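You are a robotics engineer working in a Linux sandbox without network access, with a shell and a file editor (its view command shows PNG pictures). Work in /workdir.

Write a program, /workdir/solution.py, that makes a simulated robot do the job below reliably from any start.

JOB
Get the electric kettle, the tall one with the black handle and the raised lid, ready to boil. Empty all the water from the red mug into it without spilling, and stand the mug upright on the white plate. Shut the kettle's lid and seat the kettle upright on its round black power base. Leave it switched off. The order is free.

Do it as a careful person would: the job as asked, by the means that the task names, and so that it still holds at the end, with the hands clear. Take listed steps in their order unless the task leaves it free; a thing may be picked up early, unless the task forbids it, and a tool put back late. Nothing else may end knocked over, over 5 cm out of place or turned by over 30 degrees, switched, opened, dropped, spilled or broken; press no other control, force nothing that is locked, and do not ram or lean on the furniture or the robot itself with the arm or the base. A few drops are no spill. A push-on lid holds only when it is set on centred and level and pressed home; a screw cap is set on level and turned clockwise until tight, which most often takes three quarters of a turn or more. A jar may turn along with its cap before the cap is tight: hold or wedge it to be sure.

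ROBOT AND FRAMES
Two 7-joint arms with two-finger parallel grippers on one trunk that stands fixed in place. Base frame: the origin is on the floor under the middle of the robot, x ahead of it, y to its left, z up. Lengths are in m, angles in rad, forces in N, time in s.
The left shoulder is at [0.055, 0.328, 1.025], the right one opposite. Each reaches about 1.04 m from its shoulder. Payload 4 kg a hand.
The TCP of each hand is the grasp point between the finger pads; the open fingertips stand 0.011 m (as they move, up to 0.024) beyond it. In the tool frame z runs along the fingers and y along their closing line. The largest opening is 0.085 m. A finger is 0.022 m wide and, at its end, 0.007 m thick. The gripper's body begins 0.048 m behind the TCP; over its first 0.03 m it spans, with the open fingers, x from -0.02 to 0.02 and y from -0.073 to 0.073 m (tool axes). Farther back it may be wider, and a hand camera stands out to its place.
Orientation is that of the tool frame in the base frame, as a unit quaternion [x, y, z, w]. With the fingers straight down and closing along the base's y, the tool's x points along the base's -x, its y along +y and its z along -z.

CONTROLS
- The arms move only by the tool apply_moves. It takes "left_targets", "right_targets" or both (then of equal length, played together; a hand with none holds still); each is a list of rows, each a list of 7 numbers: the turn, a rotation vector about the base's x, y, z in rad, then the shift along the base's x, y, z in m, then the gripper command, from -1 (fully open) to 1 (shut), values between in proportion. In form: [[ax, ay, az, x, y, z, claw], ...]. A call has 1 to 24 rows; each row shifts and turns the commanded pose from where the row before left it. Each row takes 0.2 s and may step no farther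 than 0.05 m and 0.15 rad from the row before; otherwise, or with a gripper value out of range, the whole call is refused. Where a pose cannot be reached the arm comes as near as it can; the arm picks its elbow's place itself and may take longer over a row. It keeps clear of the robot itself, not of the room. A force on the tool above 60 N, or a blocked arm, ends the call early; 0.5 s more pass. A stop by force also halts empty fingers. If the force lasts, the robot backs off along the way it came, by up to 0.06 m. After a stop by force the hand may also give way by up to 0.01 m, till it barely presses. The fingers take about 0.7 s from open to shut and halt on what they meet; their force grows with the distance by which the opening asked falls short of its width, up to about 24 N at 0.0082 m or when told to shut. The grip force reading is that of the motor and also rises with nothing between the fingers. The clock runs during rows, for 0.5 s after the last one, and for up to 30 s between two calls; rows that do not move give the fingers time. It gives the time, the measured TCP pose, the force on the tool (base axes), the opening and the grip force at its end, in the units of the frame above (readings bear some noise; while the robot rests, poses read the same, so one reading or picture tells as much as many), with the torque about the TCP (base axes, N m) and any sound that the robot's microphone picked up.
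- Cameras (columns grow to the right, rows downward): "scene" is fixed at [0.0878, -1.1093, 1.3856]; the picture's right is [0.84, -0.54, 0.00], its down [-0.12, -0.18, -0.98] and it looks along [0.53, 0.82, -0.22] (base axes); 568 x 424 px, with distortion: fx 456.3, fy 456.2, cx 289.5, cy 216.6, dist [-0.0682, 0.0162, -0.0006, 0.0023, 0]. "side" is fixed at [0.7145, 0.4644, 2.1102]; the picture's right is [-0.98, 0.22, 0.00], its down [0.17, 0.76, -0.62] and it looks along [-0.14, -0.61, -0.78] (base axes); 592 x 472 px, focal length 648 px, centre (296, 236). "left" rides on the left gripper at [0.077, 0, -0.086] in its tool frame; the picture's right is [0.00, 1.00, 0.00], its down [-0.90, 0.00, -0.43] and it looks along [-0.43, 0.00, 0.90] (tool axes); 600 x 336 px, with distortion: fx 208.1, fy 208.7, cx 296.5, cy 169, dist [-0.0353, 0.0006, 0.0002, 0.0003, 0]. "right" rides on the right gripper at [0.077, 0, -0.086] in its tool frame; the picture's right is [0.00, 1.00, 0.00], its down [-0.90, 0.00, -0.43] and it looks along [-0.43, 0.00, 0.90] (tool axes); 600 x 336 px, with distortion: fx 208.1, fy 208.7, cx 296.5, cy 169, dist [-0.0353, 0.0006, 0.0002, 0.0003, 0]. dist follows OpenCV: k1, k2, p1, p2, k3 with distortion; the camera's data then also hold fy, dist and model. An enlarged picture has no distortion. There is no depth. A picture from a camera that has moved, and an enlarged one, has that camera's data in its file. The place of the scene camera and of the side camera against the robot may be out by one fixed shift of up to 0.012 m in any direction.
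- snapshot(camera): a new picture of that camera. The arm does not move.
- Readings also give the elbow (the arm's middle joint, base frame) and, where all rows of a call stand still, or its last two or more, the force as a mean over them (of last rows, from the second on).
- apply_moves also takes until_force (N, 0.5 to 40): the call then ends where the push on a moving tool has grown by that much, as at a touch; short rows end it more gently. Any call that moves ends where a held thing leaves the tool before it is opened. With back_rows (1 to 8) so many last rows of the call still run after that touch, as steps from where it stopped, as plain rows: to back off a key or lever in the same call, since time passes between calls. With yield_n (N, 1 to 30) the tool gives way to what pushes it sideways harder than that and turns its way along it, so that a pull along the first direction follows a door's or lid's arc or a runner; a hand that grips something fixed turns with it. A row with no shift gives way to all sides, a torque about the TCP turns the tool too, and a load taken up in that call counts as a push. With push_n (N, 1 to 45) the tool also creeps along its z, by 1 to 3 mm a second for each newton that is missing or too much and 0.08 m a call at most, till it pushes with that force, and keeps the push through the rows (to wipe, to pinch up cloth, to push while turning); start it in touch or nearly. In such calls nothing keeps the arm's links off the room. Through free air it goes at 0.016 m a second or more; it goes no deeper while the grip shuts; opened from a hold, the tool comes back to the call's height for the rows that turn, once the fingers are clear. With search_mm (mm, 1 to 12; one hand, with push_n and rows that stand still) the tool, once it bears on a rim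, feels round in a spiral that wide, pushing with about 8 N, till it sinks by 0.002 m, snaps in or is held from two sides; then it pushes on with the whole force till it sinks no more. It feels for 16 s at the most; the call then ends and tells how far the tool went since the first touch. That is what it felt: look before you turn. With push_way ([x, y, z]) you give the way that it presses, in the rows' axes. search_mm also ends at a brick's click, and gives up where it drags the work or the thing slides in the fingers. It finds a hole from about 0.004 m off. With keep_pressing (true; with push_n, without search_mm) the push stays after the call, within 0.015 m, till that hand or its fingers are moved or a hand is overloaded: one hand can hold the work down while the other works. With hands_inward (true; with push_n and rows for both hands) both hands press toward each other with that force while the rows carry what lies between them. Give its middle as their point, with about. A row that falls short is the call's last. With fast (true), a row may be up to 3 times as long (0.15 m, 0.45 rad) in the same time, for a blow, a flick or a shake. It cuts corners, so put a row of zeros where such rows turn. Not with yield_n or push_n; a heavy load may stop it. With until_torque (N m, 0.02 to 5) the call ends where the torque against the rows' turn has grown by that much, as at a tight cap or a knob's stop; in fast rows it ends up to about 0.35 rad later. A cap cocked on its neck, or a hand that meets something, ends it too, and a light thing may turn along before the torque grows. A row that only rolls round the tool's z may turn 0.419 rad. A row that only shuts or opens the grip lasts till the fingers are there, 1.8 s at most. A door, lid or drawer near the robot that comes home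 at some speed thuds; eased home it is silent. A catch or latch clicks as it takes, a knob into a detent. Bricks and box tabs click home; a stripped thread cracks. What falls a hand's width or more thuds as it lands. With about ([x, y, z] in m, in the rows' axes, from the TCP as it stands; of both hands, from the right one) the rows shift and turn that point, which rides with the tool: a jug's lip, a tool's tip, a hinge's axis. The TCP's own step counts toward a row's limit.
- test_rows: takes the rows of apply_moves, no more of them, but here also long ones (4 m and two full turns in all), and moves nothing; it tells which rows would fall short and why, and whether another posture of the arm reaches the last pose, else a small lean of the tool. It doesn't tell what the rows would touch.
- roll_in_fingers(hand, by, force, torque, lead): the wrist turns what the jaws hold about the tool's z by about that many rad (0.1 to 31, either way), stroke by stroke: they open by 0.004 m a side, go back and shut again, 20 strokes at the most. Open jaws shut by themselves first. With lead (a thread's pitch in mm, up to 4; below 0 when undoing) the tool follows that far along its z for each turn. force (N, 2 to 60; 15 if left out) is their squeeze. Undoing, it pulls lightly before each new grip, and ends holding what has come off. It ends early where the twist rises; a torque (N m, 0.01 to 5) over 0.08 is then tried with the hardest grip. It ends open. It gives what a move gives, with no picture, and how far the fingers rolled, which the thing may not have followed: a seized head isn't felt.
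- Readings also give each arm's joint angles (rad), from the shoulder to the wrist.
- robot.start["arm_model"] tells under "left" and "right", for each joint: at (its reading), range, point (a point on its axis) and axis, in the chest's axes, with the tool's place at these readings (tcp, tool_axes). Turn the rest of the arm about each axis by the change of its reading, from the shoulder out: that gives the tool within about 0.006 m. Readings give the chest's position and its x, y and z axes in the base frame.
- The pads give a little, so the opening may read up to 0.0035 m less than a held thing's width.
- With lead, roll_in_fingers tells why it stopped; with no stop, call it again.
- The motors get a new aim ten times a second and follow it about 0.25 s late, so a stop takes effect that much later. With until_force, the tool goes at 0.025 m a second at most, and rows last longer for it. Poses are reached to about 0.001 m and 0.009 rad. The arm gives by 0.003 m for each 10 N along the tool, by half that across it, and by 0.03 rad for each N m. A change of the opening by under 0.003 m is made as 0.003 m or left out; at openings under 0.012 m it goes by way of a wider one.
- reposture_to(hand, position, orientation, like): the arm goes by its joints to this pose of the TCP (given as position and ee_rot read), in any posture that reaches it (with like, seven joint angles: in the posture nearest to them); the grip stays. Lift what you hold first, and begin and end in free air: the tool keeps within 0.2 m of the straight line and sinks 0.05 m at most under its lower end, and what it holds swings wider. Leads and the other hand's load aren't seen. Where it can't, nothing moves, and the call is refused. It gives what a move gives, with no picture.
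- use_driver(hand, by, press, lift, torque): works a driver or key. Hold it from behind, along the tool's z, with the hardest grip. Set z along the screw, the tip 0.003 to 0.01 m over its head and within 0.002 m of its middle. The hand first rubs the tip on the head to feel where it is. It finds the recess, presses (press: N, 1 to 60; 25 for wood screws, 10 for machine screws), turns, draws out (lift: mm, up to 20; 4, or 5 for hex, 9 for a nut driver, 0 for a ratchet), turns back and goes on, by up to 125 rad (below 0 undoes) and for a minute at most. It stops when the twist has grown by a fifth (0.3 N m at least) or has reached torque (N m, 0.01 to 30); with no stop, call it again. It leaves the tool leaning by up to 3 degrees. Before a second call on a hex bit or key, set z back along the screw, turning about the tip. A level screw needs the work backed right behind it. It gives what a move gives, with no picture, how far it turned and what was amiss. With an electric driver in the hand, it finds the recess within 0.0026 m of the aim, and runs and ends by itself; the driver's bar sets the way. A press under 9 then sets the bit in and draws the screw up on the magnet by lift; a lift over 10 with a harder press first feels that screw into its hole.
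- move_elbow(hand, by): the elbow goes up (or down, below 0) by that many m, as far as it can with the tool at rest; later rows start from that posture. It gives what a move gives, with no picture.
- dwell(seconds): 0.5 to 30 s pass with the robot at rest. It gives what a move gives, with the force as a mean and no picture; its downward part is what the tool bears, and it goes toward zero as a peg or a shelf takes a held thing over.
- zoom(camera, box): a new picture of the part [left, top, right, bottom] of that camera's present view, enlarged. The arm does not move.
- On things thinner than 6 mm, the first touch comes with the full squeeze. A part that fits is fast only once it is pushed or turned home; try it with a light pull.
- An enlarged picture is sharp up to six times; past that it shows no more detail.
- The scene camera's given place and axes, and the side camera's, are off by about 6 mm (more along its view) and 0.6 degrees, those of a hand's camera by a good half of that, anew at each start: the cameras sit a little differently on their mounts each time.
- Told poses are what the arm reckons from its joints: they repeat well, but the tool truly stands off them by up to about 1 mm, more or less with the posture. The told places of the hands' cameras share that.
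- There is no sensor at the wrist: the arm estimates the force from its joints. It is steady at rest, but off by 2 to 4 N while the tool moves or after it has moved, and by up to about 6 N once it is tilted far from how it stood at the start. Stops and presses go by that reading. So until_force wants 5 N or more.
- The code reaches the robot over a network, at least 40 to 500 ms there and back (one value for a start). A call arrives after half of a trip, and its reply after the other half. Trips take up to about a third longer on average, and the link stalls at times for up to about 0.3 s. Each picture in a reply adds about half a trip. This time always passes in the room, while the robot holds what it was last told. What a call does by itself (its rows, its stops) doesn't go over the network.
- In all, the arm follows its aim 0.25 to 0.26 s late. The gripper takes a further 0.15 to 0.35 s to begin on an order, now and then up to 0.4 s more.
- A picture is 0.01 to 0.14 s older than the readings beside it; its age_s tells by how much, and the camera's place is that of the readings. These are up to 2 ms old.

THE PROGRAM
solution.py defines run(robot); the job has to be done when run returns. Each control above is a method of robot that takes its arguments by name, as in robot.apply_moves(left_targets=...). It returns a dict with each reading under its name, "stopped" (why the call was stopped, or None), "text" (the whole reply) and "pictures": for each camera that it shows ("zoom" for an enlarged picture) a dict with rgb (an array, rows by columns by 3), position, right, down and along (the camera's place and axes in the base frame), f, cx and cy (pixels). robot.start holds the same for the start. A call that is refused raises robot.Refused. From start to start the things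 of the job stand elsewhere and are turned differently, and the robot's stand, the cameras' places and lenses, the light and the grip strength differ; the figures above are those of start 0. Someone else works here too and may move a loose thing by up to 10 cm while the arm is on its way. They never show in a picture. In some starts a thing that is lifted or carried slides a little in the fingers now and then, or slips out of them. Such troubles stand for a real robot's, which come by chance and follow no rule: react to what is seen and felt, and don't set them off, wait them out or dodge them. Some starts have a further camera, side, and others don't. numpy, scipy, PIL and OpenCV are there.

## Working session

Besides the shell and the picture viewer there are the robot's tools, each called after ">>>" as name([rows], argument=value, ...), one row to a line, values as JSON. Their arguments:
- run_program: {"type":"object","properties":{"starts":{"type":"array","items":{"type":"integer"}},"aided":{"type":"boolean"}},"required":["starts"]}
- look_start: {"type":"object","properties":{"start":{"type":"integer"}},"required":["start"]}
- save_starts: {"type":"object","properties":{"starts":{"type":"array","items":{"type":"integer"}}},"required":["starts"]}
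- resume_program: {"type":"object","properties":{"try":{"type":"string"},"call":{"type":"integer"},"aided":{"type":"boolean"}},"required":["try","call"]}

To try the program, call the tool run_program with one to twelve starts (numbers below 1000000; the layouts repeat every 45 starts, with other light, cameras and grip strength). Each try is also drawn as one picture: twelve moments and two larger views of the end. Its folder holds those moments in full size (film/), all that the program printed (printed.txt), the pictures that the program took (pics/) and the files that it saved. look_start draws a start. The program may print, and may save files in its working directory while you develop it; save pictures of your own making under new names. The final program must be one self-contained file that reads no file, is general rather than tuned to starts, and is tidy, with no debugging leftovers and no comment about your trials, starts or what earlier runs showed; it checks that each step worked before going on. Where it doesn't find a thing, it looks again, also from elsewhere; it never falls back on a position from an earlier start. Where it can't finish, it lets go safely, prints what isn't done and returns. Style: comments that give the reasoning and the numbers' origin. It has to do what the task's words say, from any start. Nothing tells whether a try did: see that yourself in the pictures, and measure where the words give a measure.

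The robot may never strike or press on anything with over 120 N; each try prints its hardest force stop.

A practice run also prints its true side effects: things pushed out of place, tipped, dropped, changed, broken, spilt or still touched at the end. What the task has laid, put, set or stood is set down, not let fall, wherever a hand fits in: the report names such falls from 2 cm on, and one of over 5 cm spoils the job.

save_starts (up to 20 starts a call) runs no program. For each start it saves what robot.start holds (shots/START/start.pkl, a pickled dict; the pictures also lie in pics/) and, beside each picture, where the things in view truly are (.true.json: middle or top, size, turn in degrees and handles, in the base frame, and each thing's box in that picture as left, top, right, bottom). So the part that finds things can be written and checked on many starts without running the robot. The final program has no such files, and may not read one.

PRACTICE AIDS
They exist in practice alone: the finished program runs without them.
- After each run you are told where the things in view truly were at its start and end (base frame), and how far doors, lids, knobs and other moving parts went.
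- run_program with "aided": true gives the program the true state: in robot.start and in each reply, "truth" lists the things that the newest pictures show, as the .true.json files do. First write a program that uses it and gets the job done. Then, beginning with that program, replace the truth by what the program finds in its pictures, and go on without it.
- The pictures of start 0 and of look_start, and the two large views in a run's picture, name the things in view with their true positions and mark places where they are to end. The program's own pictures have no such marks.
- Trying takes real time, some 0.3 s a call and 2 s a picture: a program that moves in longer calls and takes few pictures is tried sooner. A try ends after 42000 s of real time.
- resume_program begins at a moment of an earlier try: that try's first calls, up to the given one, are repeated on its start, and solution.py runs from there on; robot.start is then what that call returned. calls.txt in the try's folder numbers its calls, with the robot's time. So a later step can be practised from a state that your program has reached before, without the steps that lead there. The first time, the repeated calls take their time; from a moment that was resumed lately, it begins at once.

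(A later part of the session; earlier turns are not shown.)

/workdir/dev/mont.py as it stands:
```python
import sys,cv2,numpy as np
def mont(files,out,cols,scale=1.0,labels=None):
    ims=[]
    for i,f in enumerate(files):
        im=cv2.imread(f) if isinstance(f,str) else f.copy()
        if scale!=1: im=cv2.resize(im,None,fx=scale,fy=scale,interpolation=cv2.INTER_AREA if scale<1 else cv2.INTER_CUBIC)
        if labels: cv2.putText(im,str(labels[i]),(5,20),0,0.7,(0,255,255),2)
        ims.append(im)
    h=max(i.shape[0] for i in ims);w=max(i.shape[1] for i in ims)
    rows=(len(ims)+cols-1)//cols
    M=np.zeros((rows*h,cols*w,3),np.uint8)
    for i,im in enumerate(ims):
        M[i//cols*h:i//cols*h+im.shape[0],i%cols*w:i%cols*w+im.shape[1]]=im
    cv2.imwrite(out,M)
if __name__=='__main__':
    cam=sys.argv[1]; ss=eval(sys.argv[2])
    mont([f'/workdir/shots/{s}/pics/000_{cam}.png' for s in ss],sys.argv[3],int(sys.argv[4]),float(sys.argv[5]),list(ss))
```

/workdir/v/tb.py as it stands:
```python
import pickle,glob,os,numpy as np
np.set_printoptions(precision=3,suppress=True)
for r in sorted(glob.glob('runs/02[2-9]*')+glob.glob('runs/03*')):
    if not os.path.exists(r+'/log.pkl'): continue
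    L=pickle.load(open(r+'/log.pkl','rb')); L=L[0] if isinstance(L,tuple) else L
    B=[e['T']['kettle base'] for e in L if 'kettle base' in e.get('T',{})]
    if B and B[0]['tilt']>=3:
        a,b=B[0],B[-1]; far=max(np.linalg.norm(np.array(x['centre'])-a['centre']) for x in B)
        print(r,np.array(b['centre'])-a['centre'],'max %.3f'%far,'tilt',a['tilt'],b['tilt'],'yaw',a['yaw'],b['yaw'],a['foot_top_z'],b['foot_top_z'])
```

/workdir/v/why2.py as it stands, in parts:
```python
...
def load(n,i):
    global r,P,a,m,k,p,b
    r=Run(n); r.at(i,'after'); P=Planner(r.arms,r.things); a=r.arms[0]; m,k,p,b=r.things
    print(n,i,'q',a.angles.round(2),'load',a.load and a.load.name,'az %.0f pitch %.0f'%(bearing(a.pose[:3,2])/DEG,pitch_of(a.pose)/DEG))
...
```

```bash
cd /workdir && cat src/b_things.py src/f_fit.py
```

```text
# ---------------------------------------------------------------- edges
# An edge is a row of numbers: a point, the edge's direction there, a direction that leads out across
# it, its cue, and whether it shows only as part of the thing's outline.

# What the colour does on the way out across an edge, as weights of red, green and blue.
RED, WHITE, DARK, ANY = range(4)
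CUES = np.array([[-0.8, 0.4, 0.4], [0, -0.5, -0.5], [1.3, 0.3, -0.6], [0, 0, 0]])
SPACING = 0.005


def edges(points, along, outward, cue, outline):
    return np.column_stack([points, along, outward, np.full((len(points), 2), [cue, outline])])


def ring(radius, height, cue, outline=False):
    outward = circle(1, 0, int(2 * np.pi * radius / SPACING))
    return edges(radius * outward + height * UP, np.cross(UP, outward), outward, cue, outline)


def flanks(wall, eye, cue):
    """The two lines along which a round wall (rows of height and radius) turns away from the eye."""
    z, radius = resampled(wall, SPACING).T
    slope = np.gradient(radius, z)
    half = np.arccos(np.clip((radius + slope * (eye[2] - z)) / norm(eye[:2]), -1, 1))
    seen = (half > 0.3) & (half < np.pi - 0.3)
    z, radius, slope, half = (np.tile(column[seen], 2)[:, None] for column in (z, radius, slope, half))
    outward = heading(bearing(eye) + half[:, 0] * np.repeat([1, -1], seen.sum()))
    return edges(radius * outward + z * UP, UP + slope * outward, outward, cue, True)


def tube(corners, thick, wide, eye, cue, outline):
    """The two sides of a handle in the x-z plane, whose oval section has these half axes."""
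    middle = resampled(corners, SPACING)
    along = unit(np.gradient(middle, axis=0))
    across = unit(np.cross(along, eye - middle))
    scale = np.array([thick, wide, thick])
    offset = scale * unit(scale * across)
    return np.vstack([edges(middle + side * offset, along, side * across, cue, outline) for side in (1, -1)])


def placed(rows, frame):
    turn = frame[:3, :3].T
    return np.column_stack([apply(frame, rows[:, :3]), rows[:, 3:6] @ turn, rows[:, 6:9] @ turn, rows[:, 9:]])


# ---------------------------------------------------------------- the things
# Sizes are measured on enlarged pictures. Each thing's frame lies in the middle of its foot,
# with z up and x toward its handle. REACH is the radius of a ball round its middle that holds all
# of it; AROUND is how much free worktop is counted on beside it. MARK tells how it is found from
# above: the height of its round top, the radius and cue of each ring there, and its colour.

class Thing:
    HANDLE = None
    pose = None
    lifted = False  # whether it has been in the air, and so may have come down on anything

    @property
    def place(self):
        return origin(self.pose)

    @property
    def middle(self):
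        return self.place + self.pose[:3, 2] * self.HEIGHT / 2

    def distance(self, points):
        """Signed distance of points in the base frame to the thing."""
        return self.solid((points - self.place) @ self.pose[:3, :3])

    def overlaps(self, other):
        return norm((self.place - other.place)[:2]) < self.RADIUS + other.RADIUS - 0.005


# A handle's bar is gripped at a place, with the TCP a little short of it. The hand comes at one of the skews
# to either side of the handle's direction, at one of the pitches (the first of each is best), and is rolled so
# that the inner finger is the upper one (all in degrees). The fingers go in opened to gap and shut to width.
Grip = namedtuple("Grip", "place short skews pitches roll gap width")


class Vessel(Thing):
    """A thing that is carried by its handle.

    FOOT is the radius that it stands on. It weighs WEIGHT (N) when it is set down, and is lifted by RISE
    at a time, which lets it tip by no more than 10 degrees. As it is lifted it sags by about SAG.
    If the hand tips up by TIP meanwhile, it stays upright and swings back toward the hand by as much.
    """

    def settled(self, holds):
        """Its poses in the tool frame once it hangs."""
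        turn = np.outer(np.sign(holds[:, 2, 1]), [-self.TIP, 0, self.TIP]) - [0, self.SAG, 0]
        return holds @ turned(np.eye(4), self.GRIP.place, turn)

    def bottom(self, frame):
        return origin(frame)[..., 2] - self.FOOT * np.sin(tilt_of(frame))

    def at_height(self, frame, bottom):
        return shifted(frame, (bottom - self.bottom(frame))[..., None] * UP)

    def landing(self, hanging, rest):
        """How it is to meet its resting place: square to it but for the sag of its nose, which lands first."""
        frame = standing([0, 0, 0], yaw_of(rest) - yaw_of(hanging)) @ hanging
        dip = np.minimum((inverse(rest) @ frame)[..., 0, 2], 0)
        return rest @ turned(np.eye(4), [-self.FOOT, 0, 0], np.multiply.outer(dip, [0, 1, 0]))


class Mug(Vessel):
    name = "mug"
    RADIUS, HEIGHT, REACH, AROUND, FOOT = 0.039, 0.095, 0.09, 0.09, 0.037
    HANDLE = np.array([[0.041, 0, 0.073], [0.0463, 0, 0.081], [0.053, 0, 0.083], [0.0624, 0, 0.0786],
                       [0.070, 0, 0.068], [0.072, 0, 0.0575], [0.0696, 0, 0.0475], [0.0633, 0, 0.036],
                       [0.056, 0, 0.0265], [0.047, 0, 0.0204], [0.0395, 0, 0.014]])
    GRIP = Grip([0.0695, 0, 0.056], 0.007, [100], [25, 18, 35], 0, 0.024, 0.013)
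    MARK = 0.0966, [(0.0385, WHITE)], RED
    WEIGHT, RISE, SAG, TIP = 2, 0.015, 11 * DEG, 0

    def carried(self, frame):
        """It is kept level, however it sags in the fingers."""
        return standing(origin(frame), yaw_of(frame))

    def solid(self, points):
        return np.minimum(to_cylinder(points, self.RADIUS, 0, self.HEIGHT), to_polyline(points, self.HANDLE) - 0.0045)

    def edges(self, eye):
        wall = np.array([[0.007, 0.0381], [0.09, 0.0399]])
        return np.vstack([ring(0.0382, 0.0966, WHITE), ring(0.0381, 0.006, RED, True), flanks(wall, eye, RED),
                          tube(self.HANDLE, 0.0046, 0.0072, eye, RED, True)])

    def hull(self):
        wall = [circle(self.RADIUS - 0.004, z, 14) for z in np.linspace(0.004, self.HEIGHT - 0.004, 5)]
        return np.vstack([spheres(wall, 0.005), spheres(resampled(self.HANDLE, 0.015), 0.007)])


class Kettle(Vessel):
    name = "kettle"
    RADIUS, HEIGHT, REACH, AROUND, FOOT = 0.0675, 0.215, 0.23, 0.12, 0.064
    WALL = np.array([[0.014, 0.067], [0.05, 0.0675], [0.10, 0.0657], [0.165, 0.0603], [0.215, 0.055]])  # z, radius
    HANDLE = np.array([[0.060, 0, 0.207], [0.092, 0, 0.2045], [0.105, 0, 0.197], [0.1124, 0, 0.182],
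                       [0.115, 0, 0.073], [0.108, 0, 0.059], [0.096, 0, 0.051], [0.070, 0, 0.0454]])
    # Rolled fingers meet the round bar one above the other, like a fork, and so bear the kettle's
    # leverage. They are kept flat and high in the loop, where it could not slide far down or off them.
    GRIP = Grip([0.113, 0, 0.157], -0.002, [94], [8, 14, 22], 25, 0.055, 0.038)
    # The smaller skews leave the knuckle little room, but reach a handle that points away from the robot.
    GRIP_TO_TURN = Grip([0.1135, 0, 0.15], 0.003, [94, 86, 79], [40, 30, 50, 20], 0, 0.046, 0.026)
    MARK = 0.215, [(0.0525, DARK), (0.058, WHITE)], DARK
    # It hangs on the round bar like a gate on a post. Swinging back, it soon meets the fingers' links, but
    # nothing would stop it on the far side; so the hand tips up, by half of what takes it to those links.
    WEIGHT, RISE, SAG, TIP = 17, 0.03, 4 * DEG, 7 * DEG
    SWITCH = np.array([[0.070, 0, 0.022], [0.108, 0, 0.023]])
    SPOUT = np.array([[-0.052, 0, 0.195], [-0.062, 0, 0.211]])
    HINGE = np.array([0.0595, 0, 0.219])
    KNOB = np.array([-0.016, 0, 0.026])  # its top, from the middle of the lid
    RAISED = 82 * DEG
    lid = RAISED

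    def carried(self, frame):
        """It is kept upright but for the sag of its nose: levelling that would only pry the fingers apart."""
        across = frame[..., :3, 1]
        return turned(frame, origin(frame), np.arcsin(across[..., 2:]) * unit(np.cross(UP, across)))

    def lid_frame(self):
        """The middle of the lid in the kettle's frame; z is the lid's outer side."""
        return pose(self.HINGE, [0, self.lid, 0]) @ pose([-0.057, 0, 0])

    def solid(self, points):
        on_lid = apply(inverse(self.lid_frame()), points)
        dome = 0.009 * np.maximum(1 - (norm(on_lid[..., :2]) / 0.057) ** 2, 0)
        return np.minimum.reduce([
            to_cylinder(points, np.interp(points[..., 2], *self.WALL.T), 0, self.HEIGHT),
            to_polyline(points, self.HANDLE) - 0.013,
            to_polyline(points, self.SWITCH) - 0.011,
            to_polyline(points, self.SPOUT) - 0.007,
            np.maximum(to_cylinder(on_lid, 0.057, -0.002, dome), -0.047 - on_lid[..., 0]),  # cut off at the spout
            to_cylinder(on_lid - self.KNOB, 0.012, -0.02, 0)])

    def edges(self, eye):
        lid = ring(0.057, 0, ANY)
        return np.vstack([
            ring(0.0538, self.HEIGHT, DARK), ring(0.0565, self.HEIGHT, WHITE),  # the bright rim
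            ring(0.0567, 0.201, ANY), ring(0.0607, 0.165, ANY),  # the chrome band
            ring(0.0668, 0.014, ANY), flanks(self.WALL, eye, ANY), tube(self.HANDLE, 0.0098, 0.0164, eye, ANY, False),
            placed(lid[lid[:, 0] > -0.043], self.lid_frame())])

    def hull(self):
        wall = [circle(radius - 0.011, z, 12) for z, radius in self.WALL]
        rest = np.vstack([resampled(self.HANDLE, 0.03), self.SWITCH, self.SPOUT])
        return np.vstack([spheres(wall, 0.013), spheres(rest, 0.013)])


class Plate(Thing):
    name = "plate"
    RADIUS, HEIGHT, REACH, AROUND = 0.1, 0.0208, 0.1, 0.03
    FLOOR = 0.0065
    MARK = 0.0208, [(0.0997, WHITE)], WHITE
    spot = np.zeros(3)  # where the mug is to stand, from the middle

    def solid(self, points):
        return to_cylinder(points, self.RADIUS, 0, self.HEIGHT)

    def edges(self, eye):
        return ring(0.0997, self.HEIGHT, WHITE)

    def seat(self):
        return standing(self.place + self.spot + self.FLOOR * UP)


class Base(Thing):
    name = "power base"
    RADIUS, HEIGHT, REACH, AROUND = 0.078, 0.023, 0.08, 0.02
    FLOOR = 0.016
    MARK = 0.02, [(0.0774, DARK)], DARK

    def solid(self, points):
        return to_cylinder(points, self.RADIUS, 0, self.HEIGHT)

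    def edges(self, eye):
        return np.vstack([ring(0.0774, 0.0226, DARK, True), ring(0.078, 0.002, DARK, True), ring(0.067, 0.0158, ANY)])

    def seat(self):
        """A base that lies aslant on its cord is pressed about half flat by the kettle."""
        top = self.pose @ pose(self.FLOOR * UP, [0, 0, -yaw_of(self.pose)])
        return line(standing(origin(top)), top, 2)[0]


class Spot(Thing):
    """A free place on the worktop."""
    name = "worktop"

    def __init__(self, place):
        self.pose = standing(place)

    def seat(self):
        return self.pose


class Outline(Thing):
    """Edges that are looked for on their own, and that hide nothing."""

    def solid(self, points):
        return np.ones(points.shape[:-1])


class RaisedLid(Outline):
    """The part of the raised lid's rim that stands well clear of the kettle."""

    def __init__(self, kettle):
        self.pose = kettle.pose @ kettle.lid_frame()

    def edges(self, eye):
        rim = ring(0.057, 0, ANY)
        return rim[(rim[:, 0] > -0.043) & (rim[:, 0] < 0.03)]


class Fingers(Outline):
    """The light strips on top of a hand's open pads. They show where its camera truly sits."""
    TOP, INNER, OUTER, ROOT = 0.011, 0.0442, 0.0494, -0.0261

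    def __init__(self, arm):
        self.pose = arm.pose

    def edges(self, eye):
        parts = []
        for side in (-1, 1):
            for across, outward in ((self.INNER, -side), (self.OUTER, side)):
                points = [self.TOP, side * across, 0] + np.outer(np.linspace(self.ROOT + 0.004, -0.003, 24), UP)
                parts.append(edges(points, [UP] * 24, [[0, outward, 0]] * 24, WHITE, False))
            points = np.linspace([self.TOP, side * 0.046, self.ROOT], [self.TOP, side * 0.048, self.ROOT], 12)
            parts.append(edges(points, [[0, 1, 0]] * 12, [-UP] * 12, WHITE, False))
        return np.vstack(parts)



# ---------------------------------------------------------------- fitting shapes to pictures

DEPTHS = np.cumsum(np.linspace(0.003, 0.014, 32))  # where a ray is probed, out to 0.27 m
SLOTS = np.arange(-24, 25)  # the places at which a picture is read across an edge


def visible_edges(thing, things, eye, blockers):
    """A thing's edges that show from a place: points, the way across them in the picture, cues."""
    rows = placed(thing.edges(apply(inverse(thing.pose), eye[None])[0]), thing.pose)
    rows = rows[unblocked(rows[:, :3], eye, blockers)]
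    points, rays = rows[:, :3], unit(eye - rows[:, :3])
    across = np.cross(rows[:, 3:6], rays)
    end_on = norm(across) < 0.3
    across = unit(across) * np.sign(np.einsum("ij,ij->i", across, rows[:, 6:9]))[:, None]
    probes = rays[:, None] * np.minimum(DEPTHS, norm(eye - points)[:, None])[..., None]
    sunk = np.minimum(thing.distance(points), 0) - 0.0012  # the solid is a little fuller than the thing
    shown = ~end_on & (thing.distance(points[:, None] + probes).min(1) > sunk)
    outline = shown & (rows[:, 10] > 0)
    beside = (points + 0.003 * across)[outline, None] + rays[outline, None] * np.r_[DEPTHS[:18], -DEPTHS[:18]][:, None]
    shown[outline] = thing.distance(beside).min(1) > 0
    for other in things:
        if other is not thing and other.pose is not None:
            nearest = np.einsum("ij,ij->i", other.middle - points, rays)[:, None]
            near = shown & (norm(points + nearest * rays - other.middle) < other.REACH)
            depths = np.clip(nearest + np.linspace(-1, 1, 48) * other.REACH, 0.01, norm(eye - points)[:, None])
            shown[near] = other.distance(points[near, None] + rays[near, None] * depths[near, :, None]).min(1) > 0.001
    return points[shown], across[shown], rows[shown, 9].astype(int)


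class Scan:
    """How strongly a picture shows an edge at each distance across each expected edge of a thing."""

    def __init__(self, view, thing, things, reach):
        self.view, self.thing = view, thing
        eye = origin(view.pose)
        points, across, cues = visible_edges(thing, things, eye, view.blockers)
        inside = view.contains(view.project(points), 4)
        self.points, self.across, self.cues = points[inside], across[inside], cues[inside]
        self.pixel = norm(view.project(self.points + 0.001 * self.across) - view.project(self.points)) ** -1 * 0.001
        self.step = np.maximum(0.6 * self.pixel, reach / 20)
        self.strength = np.zeros((len(self.points), len(SLOTS) - 2))
        if len(self.points):
            ladder = self.points[:, None] + (self.across * self.step[:, None])[:, None] * SLOTS[:, None]
            # Three readings side by side average out the worktop's speckle.
            along = 0.0015 * unit(np.cross(self.across, eye - self.points))[:, None]
            colours = sum(view.colours(ladder + side * along) for side in (-1, 0, 1)) / 3
            change = colours[:, 2:] - colours[:, :-2]
            change /= 25 + cv2.blur(colours.mean(2), (17, 1))[:, 1:-1, None]
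            signed = np.einsum("nsc,nc->ns", change, CUES[self.cues])
            self.strength = np.where((self.cues == ANY)[:, None], norm(change) / 2, np.maximum(signed, 0))

    def slopes(self, pivot):
        """How far each edge moves across itself with a shift, and a turn about the pivot."""
        return np.hstack([self.across, np.cross(self.points - pivot, self.across)])

    def peaks(self, reach):
        """For each edge the likeliest offset, and how clearly (0 to 1) an edge shows there."""
        left, middle, right = self.strength[:, :-2], self.strength[:, 1:-1], self.strength[:, 2:]
        offsets = SLOTS[2:-2] * self.step[:, None]
        clear = np.where((middle >= left) & (middle > right), middle ** 2 / (middle ** 2 + 0.1 ** 2), 0)
        merit = np.sqrt(middle) * clear * np.exp(-0.5 * (offsets / (reach + self.pixel[:, None])) ** 2)
        best = np.arange(len(merit)), merit.argmax(1)
        vertex = (right - left)[best] / (4 * middle - 2 * left - 2 * right + 1e-9)[best]
        return offsets[best] + np.clip(vertex, -0.5, 0.5) * self.step, clear[best]


def twisted(frame, pivot, twist):
    return shifted(turned(frame, pivot, twist[3:]), twist[:3])


def search(sightings, things, pivot, spread, tries=1000):
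    """The twist, within about the given spreads, that lays most edges on seen ones, and its score."""
    reach = min(2 * (spread[:3].max() + 0.07 * spread[3:].max()), 0.035)
    scans = [Scan(view, thing, things, reach) for view, thing in sightings]
    if sum(len(scan.points) for scan in scans) < 10:
        return np.zeros(6), 0
    slopes = np.vstack([scan.slopes(pivot) / scan.step[:, None] for scan in scans]).astype(np.float32)
    strength = np.vstack([scan.strength for scan in scans])
    votes = strength ** 2 / (strength ** 2 + 0.15 ** 2)
    votes = np.pad(votes - votes.mean(1, keepdims=True), ((0, 0), (1, 1)))
    random, best = np.random.default_rng(0), np.zeros((1, 6))
    for size, blur in ((1, 2.0), (0.4, 1.4), (0.2, 1.0), (0.1, 0.7)):
        table = cv2.GaussianBlur(votes, (13, 1), blur)
        twists = best[random.integers(len(best), size=tries)] + size * spread * random.standard_normal((tries, 6))
        twists[:len(best)] = best
        slots = np.clip(twists.astype(np.float32) @ slopes.T + 0.5 - SLOTS[0], 0, len(SLOTS) - 1).astype(int)
        scores = table[np.arange(len(table)), slots].mean(1) - 0.002 * norm(twists / spread) ** 2
        best = twists[np.argsort(-scores)[:12]]
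    return best[0], scores.max() * len(table)


def refine(sightings, things, priors, cameras=(), reaches=(0.004, 0.002, 0.001, 0.001)):
    """Moves things, and the given cameras, till the edges match in all sightings (view, thing).

    priors holds for each thing to be moved where it is expected, a pivot, and the spreads of a
    twist about it. Returns the share of the expected edges that the pictures show, and their number.
    """
    slots = {item: slice(6 * i, 6 * i + 6) for i, item in enumerate([*priors, *cameras])}
    spreads = np.concatenate([prior.spread for prior in priors.values()] + [camera.spread for camera in cameras])
    for reach in reaches:
        state = np.concatenate([prior.twist_to(thing.pose) for thing, prior in priors.items()]
                               + [camera.error for camera in cameras])
        scans = [Scan(view, thing, things, 2 * reach) for view, thing in sightings]
        slopes = [np.zeros((len(scan.points), len(spreads))) for scan in scans]
        for scan, table in zip(scans, slopes):
            if scan.thing in slots:
                table[:, slots[scan.thing]] = scan.slopes(priors[scan.thing].pivot)
            if scan.view.camera in slots:
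                frame = scan.view.pose
                table[:, slots[scan.view.camera]] = -scan.slopes(origin(frame)) @ np.kron(np.eye(2), frame[:3, :3])
        slopes, pixel = np.vstack(slopes), np.concatenate([scan.pixel for scan in scans])
        offsets, clear = np.hstack([scan.peaks(reach) for scan in scans])
        # Neighbouring edges share their errors, so each counts as if it were four times as rough.
        noise, step = 0.0003 + 0.5 * pixel, np.zeros(len(spreads))
        for tolerance in (reach, reach / 2, reach / 2):
            trust = clear / (1 + ((offsets - slopes @ step) / (tolerance + pixel)) ** 2) ** 2
            weighted = slopes.T * trust / (4 * noise) ** 2
            information = weighted @ slopes + np.diag(spreads ** -2.0)
            step = np.linalg.solve(information, weighted @ offsets - state / spreads ** 2)
        for thing, prior in priors.items():
            thing.pose = twisted(thing.pose, prior.pivot, step[slots[thing]])
        for camera in cameras:
            camera.error = camera.error + step[slots[camera]]
    near = np.abs(offsets - slopes @ step) < 0.001 + pixel
    return (clear * near).sum() / max(len(near), 1), len(near)


class Prior(namedtuple("Prior", "pose pivot spread")):
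    def twist_to(self, frame):
        moved = apply(frame @ inverse(self.pose), self.pivot[None])[0]
        return np.r_[moved - self.pivot, turn_between(self.pose, frame)]
```

```bash
cd /workdir && python3 v/tb.py; cat dev/replay.py; cat runs/034_start177346/calls.txt | awk '{print substr($0,1,130)}' | tail -90
```

```text
runs/022_start1 [ 0.     0.    -0.001] max 0.001 tilt 6 6 yaw -131.0 -130.0 [0.918, 0.959] [0.918, 0.958]
runs/022_start13 [0. 0. 0.] max 0.000 tilt 5 5 yaw 100.0 100.0 [0.917, 0.958] [0.917, 0.958]
runs/022_start20 [ 0.002  0.    -0.003] max 0.004 tilt 3 0 yaw 108.0 106.0 [0.918, 0.953] [0.92, 0.943]
runs/022_start36 [-0.024  0.15  -0.012] max 0.152 tilt 10 0 yaw 118.0 82.0 [0.916, 0.971] [0.92, 0.943]
runs/022_start7 [ 0.001  0.002 -0.005] max 0.005 tilt 171 174 yaw 87.0 87.0 [0.918, 0.969] [0.917, 0.962]
runs/023_start20 [0. 0. 0.] max 0.000 tilt 3 3 yaw 108.0 108.0 [0.918, 0.953] [0.918, 0.953]
runs/024_start1 [ 0.015 -0.008 -0.003] max 0.017 tilt 6 4 yaw -131.0 -133.0 [0.918, 0.959] [0.918, 0.954]
runs/024_start13 [ 0.001  0.001 -0.006] max 0.006 tilt 5 0 yaw 100.0 99.0 [0.917, 0.958] [0.92, 0.943]
runs/024_start36 [0.001 0.    0.   ] max 0.001 tilt 10 10 yaw 118.0 118.0 [0.916, 0.971] [0.916, 0.971]
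runs/025_start15 [-0.007 -0.009 -0.01 ] max 0.015 tilt 9 0 yaw 55.0 53.0 [0.913, 0.971] [0.92, 0.943]
runs/025_start18 [ 0.    -0.006 -0.005] max 0.008 tilt 5 0 yaw 116.0 118.0 [0.916, 0.959] [0.92, 0.943]
runs/025_start36 [ 0.004  0.001 -0.006] max 0.007 tilt 10 4 yaw 118.0 118.0 [0.916, 0.971] [0.918, 0.956]
runs/025_start39 [ 0.001 -0.001 -0.005] max 0.005 tilt 10 5 yaw 66.0 66.0 [0.913, 0.971] [0.916, 0.958]
runs/025_start7 [ 0.002 -0.001 -0.004] max 0.005 tilt 171 174 yaw 87.0 87.0 [0.918, 0.969] [0.917, 0.962]
runs/026_start1 [ 0.002 -0.002 -0.001] max 0.003 tilt 6 6 yaw -131.0 -129.0 [0.918, 0.959] [0.918, 0.958]
runs/026_start13 [0. 0. 0.] max 0.000 tilt 5 5 yaw 100.0 100.0 [0.917, 0.958] [0.917, 0.958]
runs/026_start15 [ 0.001 -0.001 -0.006] max 0.006 tilt 9 4 yaw 55.0 53.0 [0.913, 0.971] [0.917, 0.954]
runs/026_start18 [-0.001 -0.001 -0.003] max 0.003 tilt 5 2 yaw 116.0 117.0 [0.916, 0.959] [0.918, 0.95]
runs/026_start23 [-0.002 -0.002 -0.004] max 0.005 tilt 177 180 yaw 160.0 160.0 [0.919, 0.951] [0.92, 0.943]
runs/026_start39 [ 0.002 -0.001 -0.005] max 0.005 tilt 10 4 yaw 66.0 65.0 [0.913, 0.971] [0.918, 0.955]
runs/028_start36 [ 0.027  0.001 -0.009] max 0.028 tilt 10 2 yaw 118.0 116.0 [0.916, 0.971] [0.919, 0.95]
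runs/028_start81 [ 0.019  0.    -0.009] max 0.021 tilt 10 2 yaw 123.0 123.0 [0.913, 0.972] [0.918, 0.95]
runs/030_start15 [ 0.001  0.001 -0.005] max 0.005 tilt 9 5 yaw 55.0 54.0 [0.913, 0.971] [0.917, 0.957]
runs/030_start36 [ 0.032  0.001 -0.012] max 0.034 tilt 10 0 yaw 118.0 116.0 [0.916, 0.971] [0.92, 0.943]
runs/031_start15 [ 0.    -0.001 -0.006] max 0.006 tilt 9 4 yaw 55.0 53.0 [0.913, 0.971] [0.917, 0.956]
runs/031_start36 [ 0.033  0.001 -0.012] max 0.035 tilt 10 0 yaw 118.0 117.0 [0.916, 0.971] [0.92, 0.943]
runs/031_start39 [-0.008 -0.006 -0.011] max 0.015 tilt 10 0 yaw 66.0 64.0 [0.913, 0.971] [0.92, 0.943]
import sys,pickle,time,glob,os,json
os.environ.setdefault('OMP_NUM_THREADS','1')
exec(compile(''.join(open(f).read() for f in sorted(glob.glob('/workdir/src/*.py'))),'/workdir/solution.py','exec'))
from PIL import Image
np.set_printoptions(precision=3,suppress=True,linewidth=170)
class O: pass
class Run:
    def __init__(s,name):
        s.d=d=f'/workdir/runs/{name}'; s.LOG,s.VIEWS=pickle.load(open(d+'/log.pkl','rb'))
        s.files=[f for f in sorted(glob.glob(d+'/pics/*.png'),key=lambda f:int(os.path.basename(f).split('_')[0])) if '/000_' not in f]
        n=int(name.split('start')[1]); rb=O(); rb.start=pickle.load(open('/workdir/shots/%d/start.pkl'%(n%45),'rb'))
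        rb.start['pictures']={os.path.basename(f)[4:-4]:s.picture(f) for f in glob.glob(d+'/pics/000_*.png')}
        s.arms=[Arm(rb,'right'),Arm(rb,'left')]; s.things=[Mug(),Kettle(),Plate(),Base()]; s.E=Eyes(rb,s.arms,s.things); s.cams={c.name:c for c in s.E.cameras}; s.by={t.name:t for t in s.things}
    def picture(s,f):
        p=json.load(open(f[:-4]+'.json')); p['rgb']=np.array(Image.open(f).convert('RGB')); return p
    def view(s,k):
        c,b=s.VIEWS[k]; return View(s.cams[c],s.picture(s.files[k-1]),b)
    def at(s,i,when='before'):
        e=s.LOG[i]; st=e[when]
        for t in s.things: t.pose=st['things'][t.name]
        s.things[1].lid=st['lid']
        for n,x in st['errors'].items(): s.cams[n].error=x
        for a in s.arms:
            a.pose,a.angles,a.gap,ld,a.hold=st['arms'][a.side]; a.load=s.by.get(ld)
        V=[s.view(k) for k in range(e['first'],e['last']+1)]
        s.E.close_ups=lambda t,cs,m:[(v,t) for v in V]
        return e,V
    def draw(s,V,things,out='/workdir/v/a.png',cols=3):
        ims=[]
        for v in V:
            im=v.rgb.astype(np.uint8)[...,::-1].copy()
            for t in things:
                P=visible_edges(t,s.things,origin(v.pose),v.blockers)[0]
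                for p in v.project(P): cv2.circle(im,tuple(int(x) for x in p),1,(0,255,0),-1)
            c=np.zeros((480,600,3),np.uint8); c[:im.shape[0],:im.shape[1]]=im[:480,:600]; ims.append(c)
        while len(ims)%cols: ims.append(0*ims[0])
        cv2.imwrite(out,np.vstack([np.hstack(ims[i:i+cols]) for i in range(0,len(ims),cols)]))
NAMES = {'mug': 'mug', 'kettle': 'electric kettle', 'plate': 'side plate', 'power base': 'kettle base'}
MID = {'mug': [.0182, 0, .0475], 'kettle': [.032, 0, .111], 'plate': [0, 0, .01], 'power base': [0, 0, .0115]}
def err(e,t):
    T=e['T'][NAMES[t.name]]; d=(apply(t.pose,np.array([MID[t.name]]))[0]-T['centre'])*1000
    return 'e(%.0f %.0f %.0f)'%tuple(d)+(' y%.0f/%.0f'%(yaw_of(t.pose)/DEG,T['yaw']) if t.HANDLE is not None else '')+' t%.0f/%d'%(tilt_of(t.pose)/DEG,T['tilt'])
432 390.1 s zoom
433 390.3 s zoom
434 390.6 s zoom
435 390.8 s zoom
436 394.6 s apply_moves
437 396.3 s apply_moves
438 396.4 s zoom
439 396.7 s zoom
440 396.9 s zoom
441 397.1 s zoom
442 402.2 s apply_moves
443 402.4 s test_rows
444 404.8 s apply_moves
445 404.9 s zoom
446 405.1 s zoom
447 405.4 s zoom
448 405.6 s zoom
449 410.8 s apply_moves
450 411.1 s zoom
451 411.4 s zoom
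452 411.6 s zoom
453 411.8 s zoom
454 412.7 s zoom
455 412.9 s zoom
456 413.1 s zoom
457 413.4 s zoom
458 414.0 s snapshot
459 414.2 s snapshot
460 414.4 s snapshot
461 414.6 s snapshot
462 415.2 s zoom
463 415.5 s zoom
464 415.9 s zoom
465 416.1 s zoom
466 416.4 s zoom
467 416.8 s zoom
468 417.0 s zoom
469 417.2 s zoom
470 417.4 s zoom
471 418.0 s test_rows
472 420.5 s apply_moves
473 420.6 s snapshot
474 420.8 s snapshot
475 421.3 s zoom
476 421.5 s test_rows
477 424.1 s apply_moves
478 424.2 s snapshot
479 434.1 s reposture_to
480 434.2 s snapshot
481 434.4 s snapshot
482 434.8 s zoom
483 435.1 s zoom
484 435.4 s zoom
485 435.6 s zoom
486 435.8 s zoom
487 436.1 s zoom
488 436.6 s zoom
489 436.9 s zoom
490 437.1 s zoom
491 437.3 s zoom
492 438.0 s test_rows
493 440.0 s apply_moves
494 440.2 s test_rows
495 442.7 s apply_moves
496 442.8 s snapshot
497 443.0 s snapshot
498 443.4 s zoom
499 443.6 s zoom
500 443.9 s test_rows
501 446.5 s apply_moves
502 446.7 s test_rows
503 449.7 s apply_moves
504 449.8 s snapshot
505 450.0 s snapshot
506 450.4 s zoom
507 450.6 s zoom
508 450.9 s test_rows
509 452.5 s apply_moves
510 452.7 s test_rows
511 455.5 s apply_moves
512 455.6 s snapshot
513 455.9 s snapshot
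514 456.3 s zoom
515 456.7 s zoom
516 456.9 s zoom
517 457.1 s zoom
518 457.3 s zoom
519 457.7 s zoom
520 458.0 s zoom
521 458.2 s zoom
```

View /workdir/runs/034_start177346/film.png

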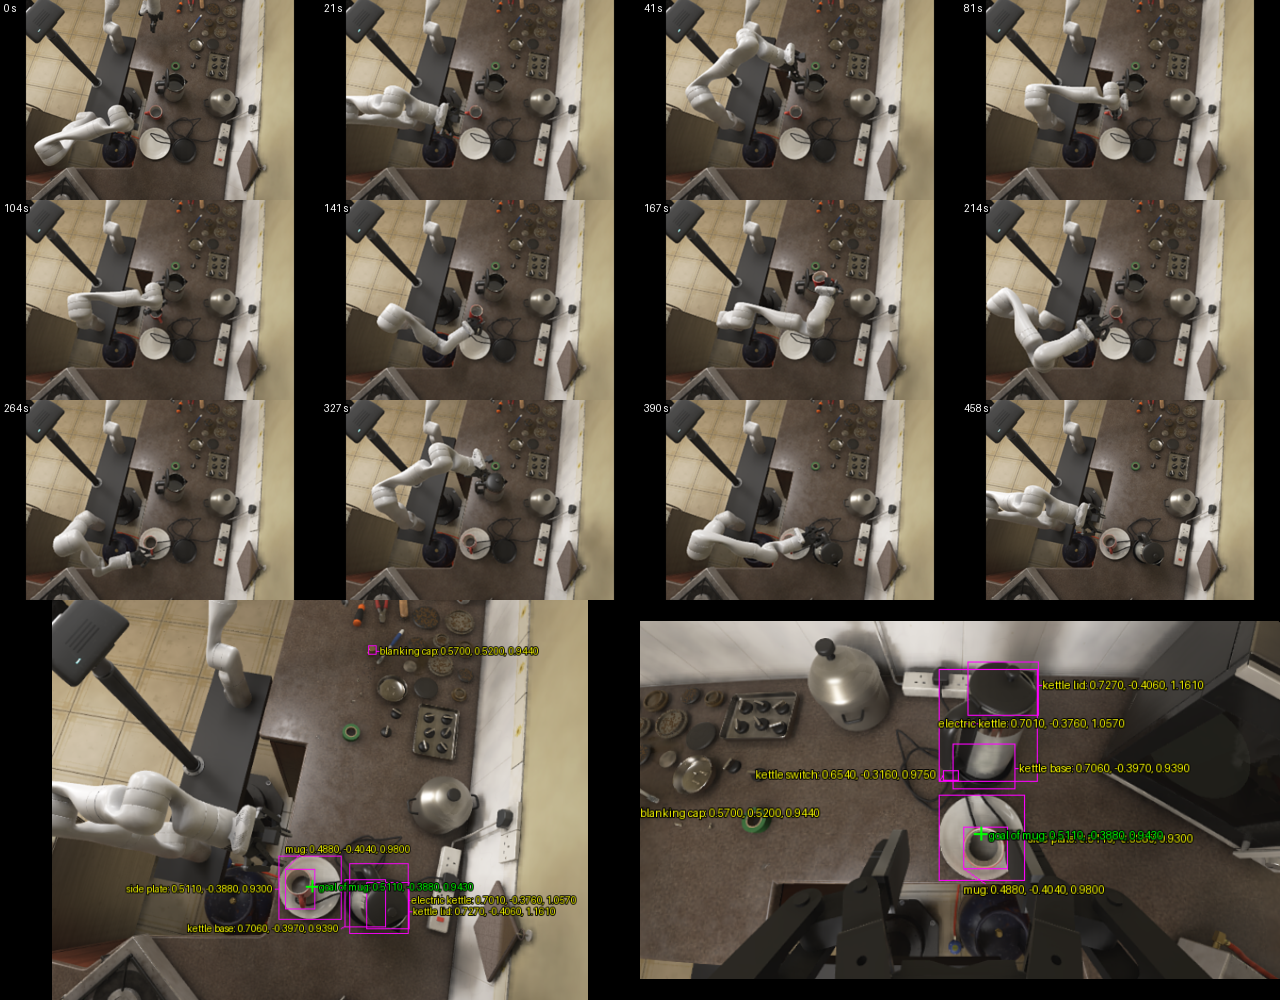

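```bash
cd /workdir && cat dev/pm.py; ls runs/034_start177346/pics/*.png | wc -l; ls runs/034_start177346/pics/*.png | sort -t/ -k4 -n | tail -80 | xargs -n1 basename | tr '\n' ' '
```

```text
import sys,glob; sys.path.insert(0,'/workdir/dev')
from mont import mont
# usage: pm.py RUN "[indices by order, start pictures left out]" cols scale
run=sys.argv[1]; cols=int(sys.argv[3]); sc=float(sys.argv[4]) if len(sys.argv)>4 else 1
d=f'/workdir/runs/{run}'
al=[f for f in sorted(glob.glob(f'{d}/pics/*.png')) if '/000_' not in f]
ids=range(len(al)) if sys.argv[2]=='all' else eval(sys.argv[2])
fs=[al[i] for i in ids if -len(al)<=i<len(al)]
mont(fs,'/workdir/v/a.png',cols,sc,[f'{i}' for i in ids][:len(fs)]); print(len(al))
396
453_zoom.png 454_zoom.png 455_zoom.png 456_zoom.png 457_zoom.png 458_zoom.png 460_zoom.png 461_zoom.png 462_zoom.png 463_zoom.png 464_zoom.png 465_zoom.png 466_zoom.png 469_zoom.png 470_zoom.png 471_zoom.png 472_zoom.png 475_zoom.png 476_zoom.png 477_zoom.png 478_zoom.png 482_zoom.png 483_zoom.png 484_zoom.png 485_zoom.png 488_zoom.png 489_zoom.png 490_zoom.png 491_zoom.png 492_zoom.png 493_zoom.png 494_zoom.png 495_zoom.png 496_scene.png 497_right.png 498_left.png 499_side.png 500_zoom.png 501_zoom.png 502_zoom.png 503_zoom.png 504_zoom.png 505_zoom.png 506_zoom.png 507_zoom.png 508_zoom.png 511_left.png 512_right.png 513_zoom.png 516_right.png 518_left.png 519_right.png 520_zoom.png 521_zoom.png 522_zoom.png 523_zoom.png 524_zoom.png 526_zoom.png 527_zoom.png 528_zoom.png 529_zoom.png 530_zoom.png 535_left.png 536_right.png 537_zoom.png 538_zoom.png 543_left.png 544_right.png 545_zoom.png 546_zoom.png 551_left.png 552_right.png 553_zoom.png 554_zoom.png 555_zoom.png 556_zoom.png 557_zoom.png 558_zoom.png 559_zoom.png 560_zoom.png 
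```

```bash
cd /workdir && python3 dev/pm.py 034_start177346 "range(334,352)" 4 0.8
```

```text
392
```

View /workdir/v/a.png

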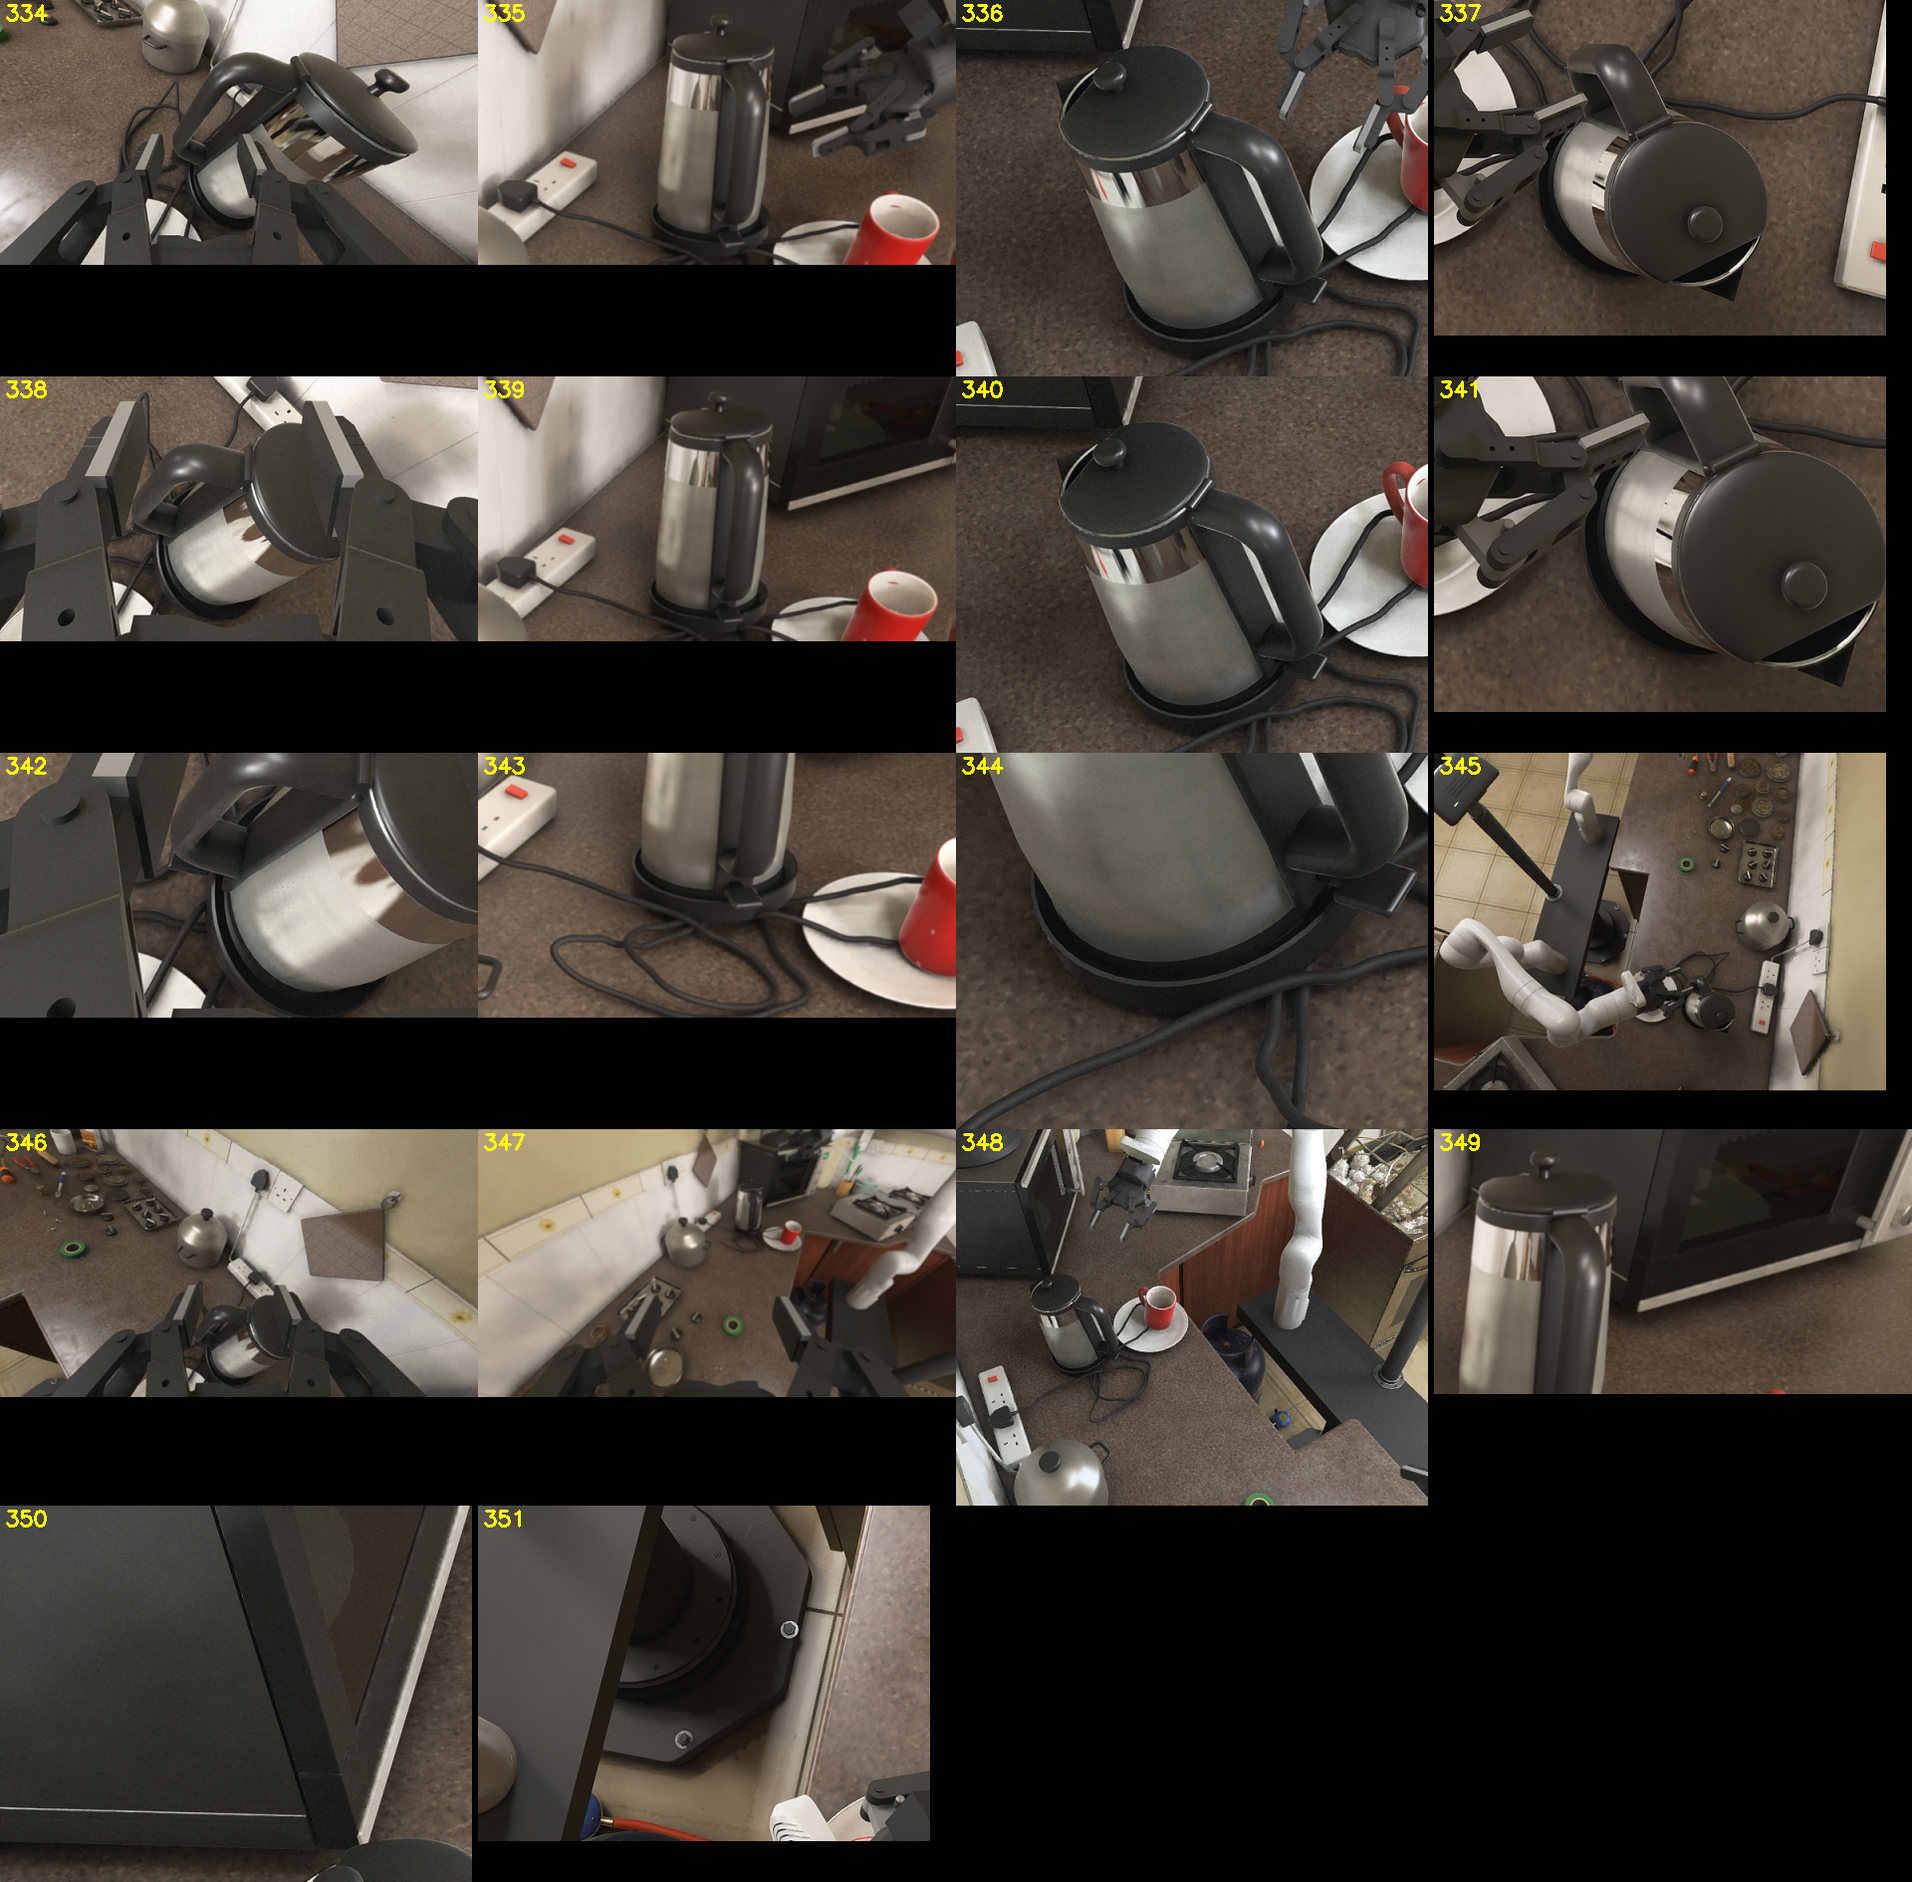

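```bash
cd /workdir && python3 - <<'E'
import glob,json,os,numpy as np,sys
sys.path.insert(0,'dev')
from mont import mont
d='runs/034_start177346/pics'
al=[f for f in sorted(glob.glob(d+'/*.png')) if '/000_' not in f]
sel=[]
for i,f in enumerate(al):
    j=json.load(open(f[:-4]+'.json'))
    if 'zoom' not in f: continue
    p=np.array([0.5,-0.395,0.94])-j['position']
    x=p@j['right']/(p@j['along'])*j['f']+j['cx']; y=p@j['down']/(p@j['along'])*j['f']+j['cy']
    if p@j['along']>0 and 200<x<400 and 100<y<320 and j['f']/(p@j['along'])>900: sel.append(i)
print(sel)
pick=sel[:4]+sel[-12:]
mont([al[i] for i in pick],'v/a.png',4,0.8,[str(i) for i in pick])
E
```

```text
[6, 7, 12, 20, 21, 26, 30, 48, 49, 50, 51, 135, 146, 148, 149, 157, 159, 160, 187, 189, 190, 191, 193, 194, 196, 197, 198, 199, 200, 201, 202, 204, 205, 206, 207, 208, 209, 210, 212, 213, 214, 216, 217, 218, 220, 221, 223, 224, 225, 226, 231, 232, 234, 235, 236, 250, 252, 270, 272, 278, 279, 280, 281, 286, 314]
```

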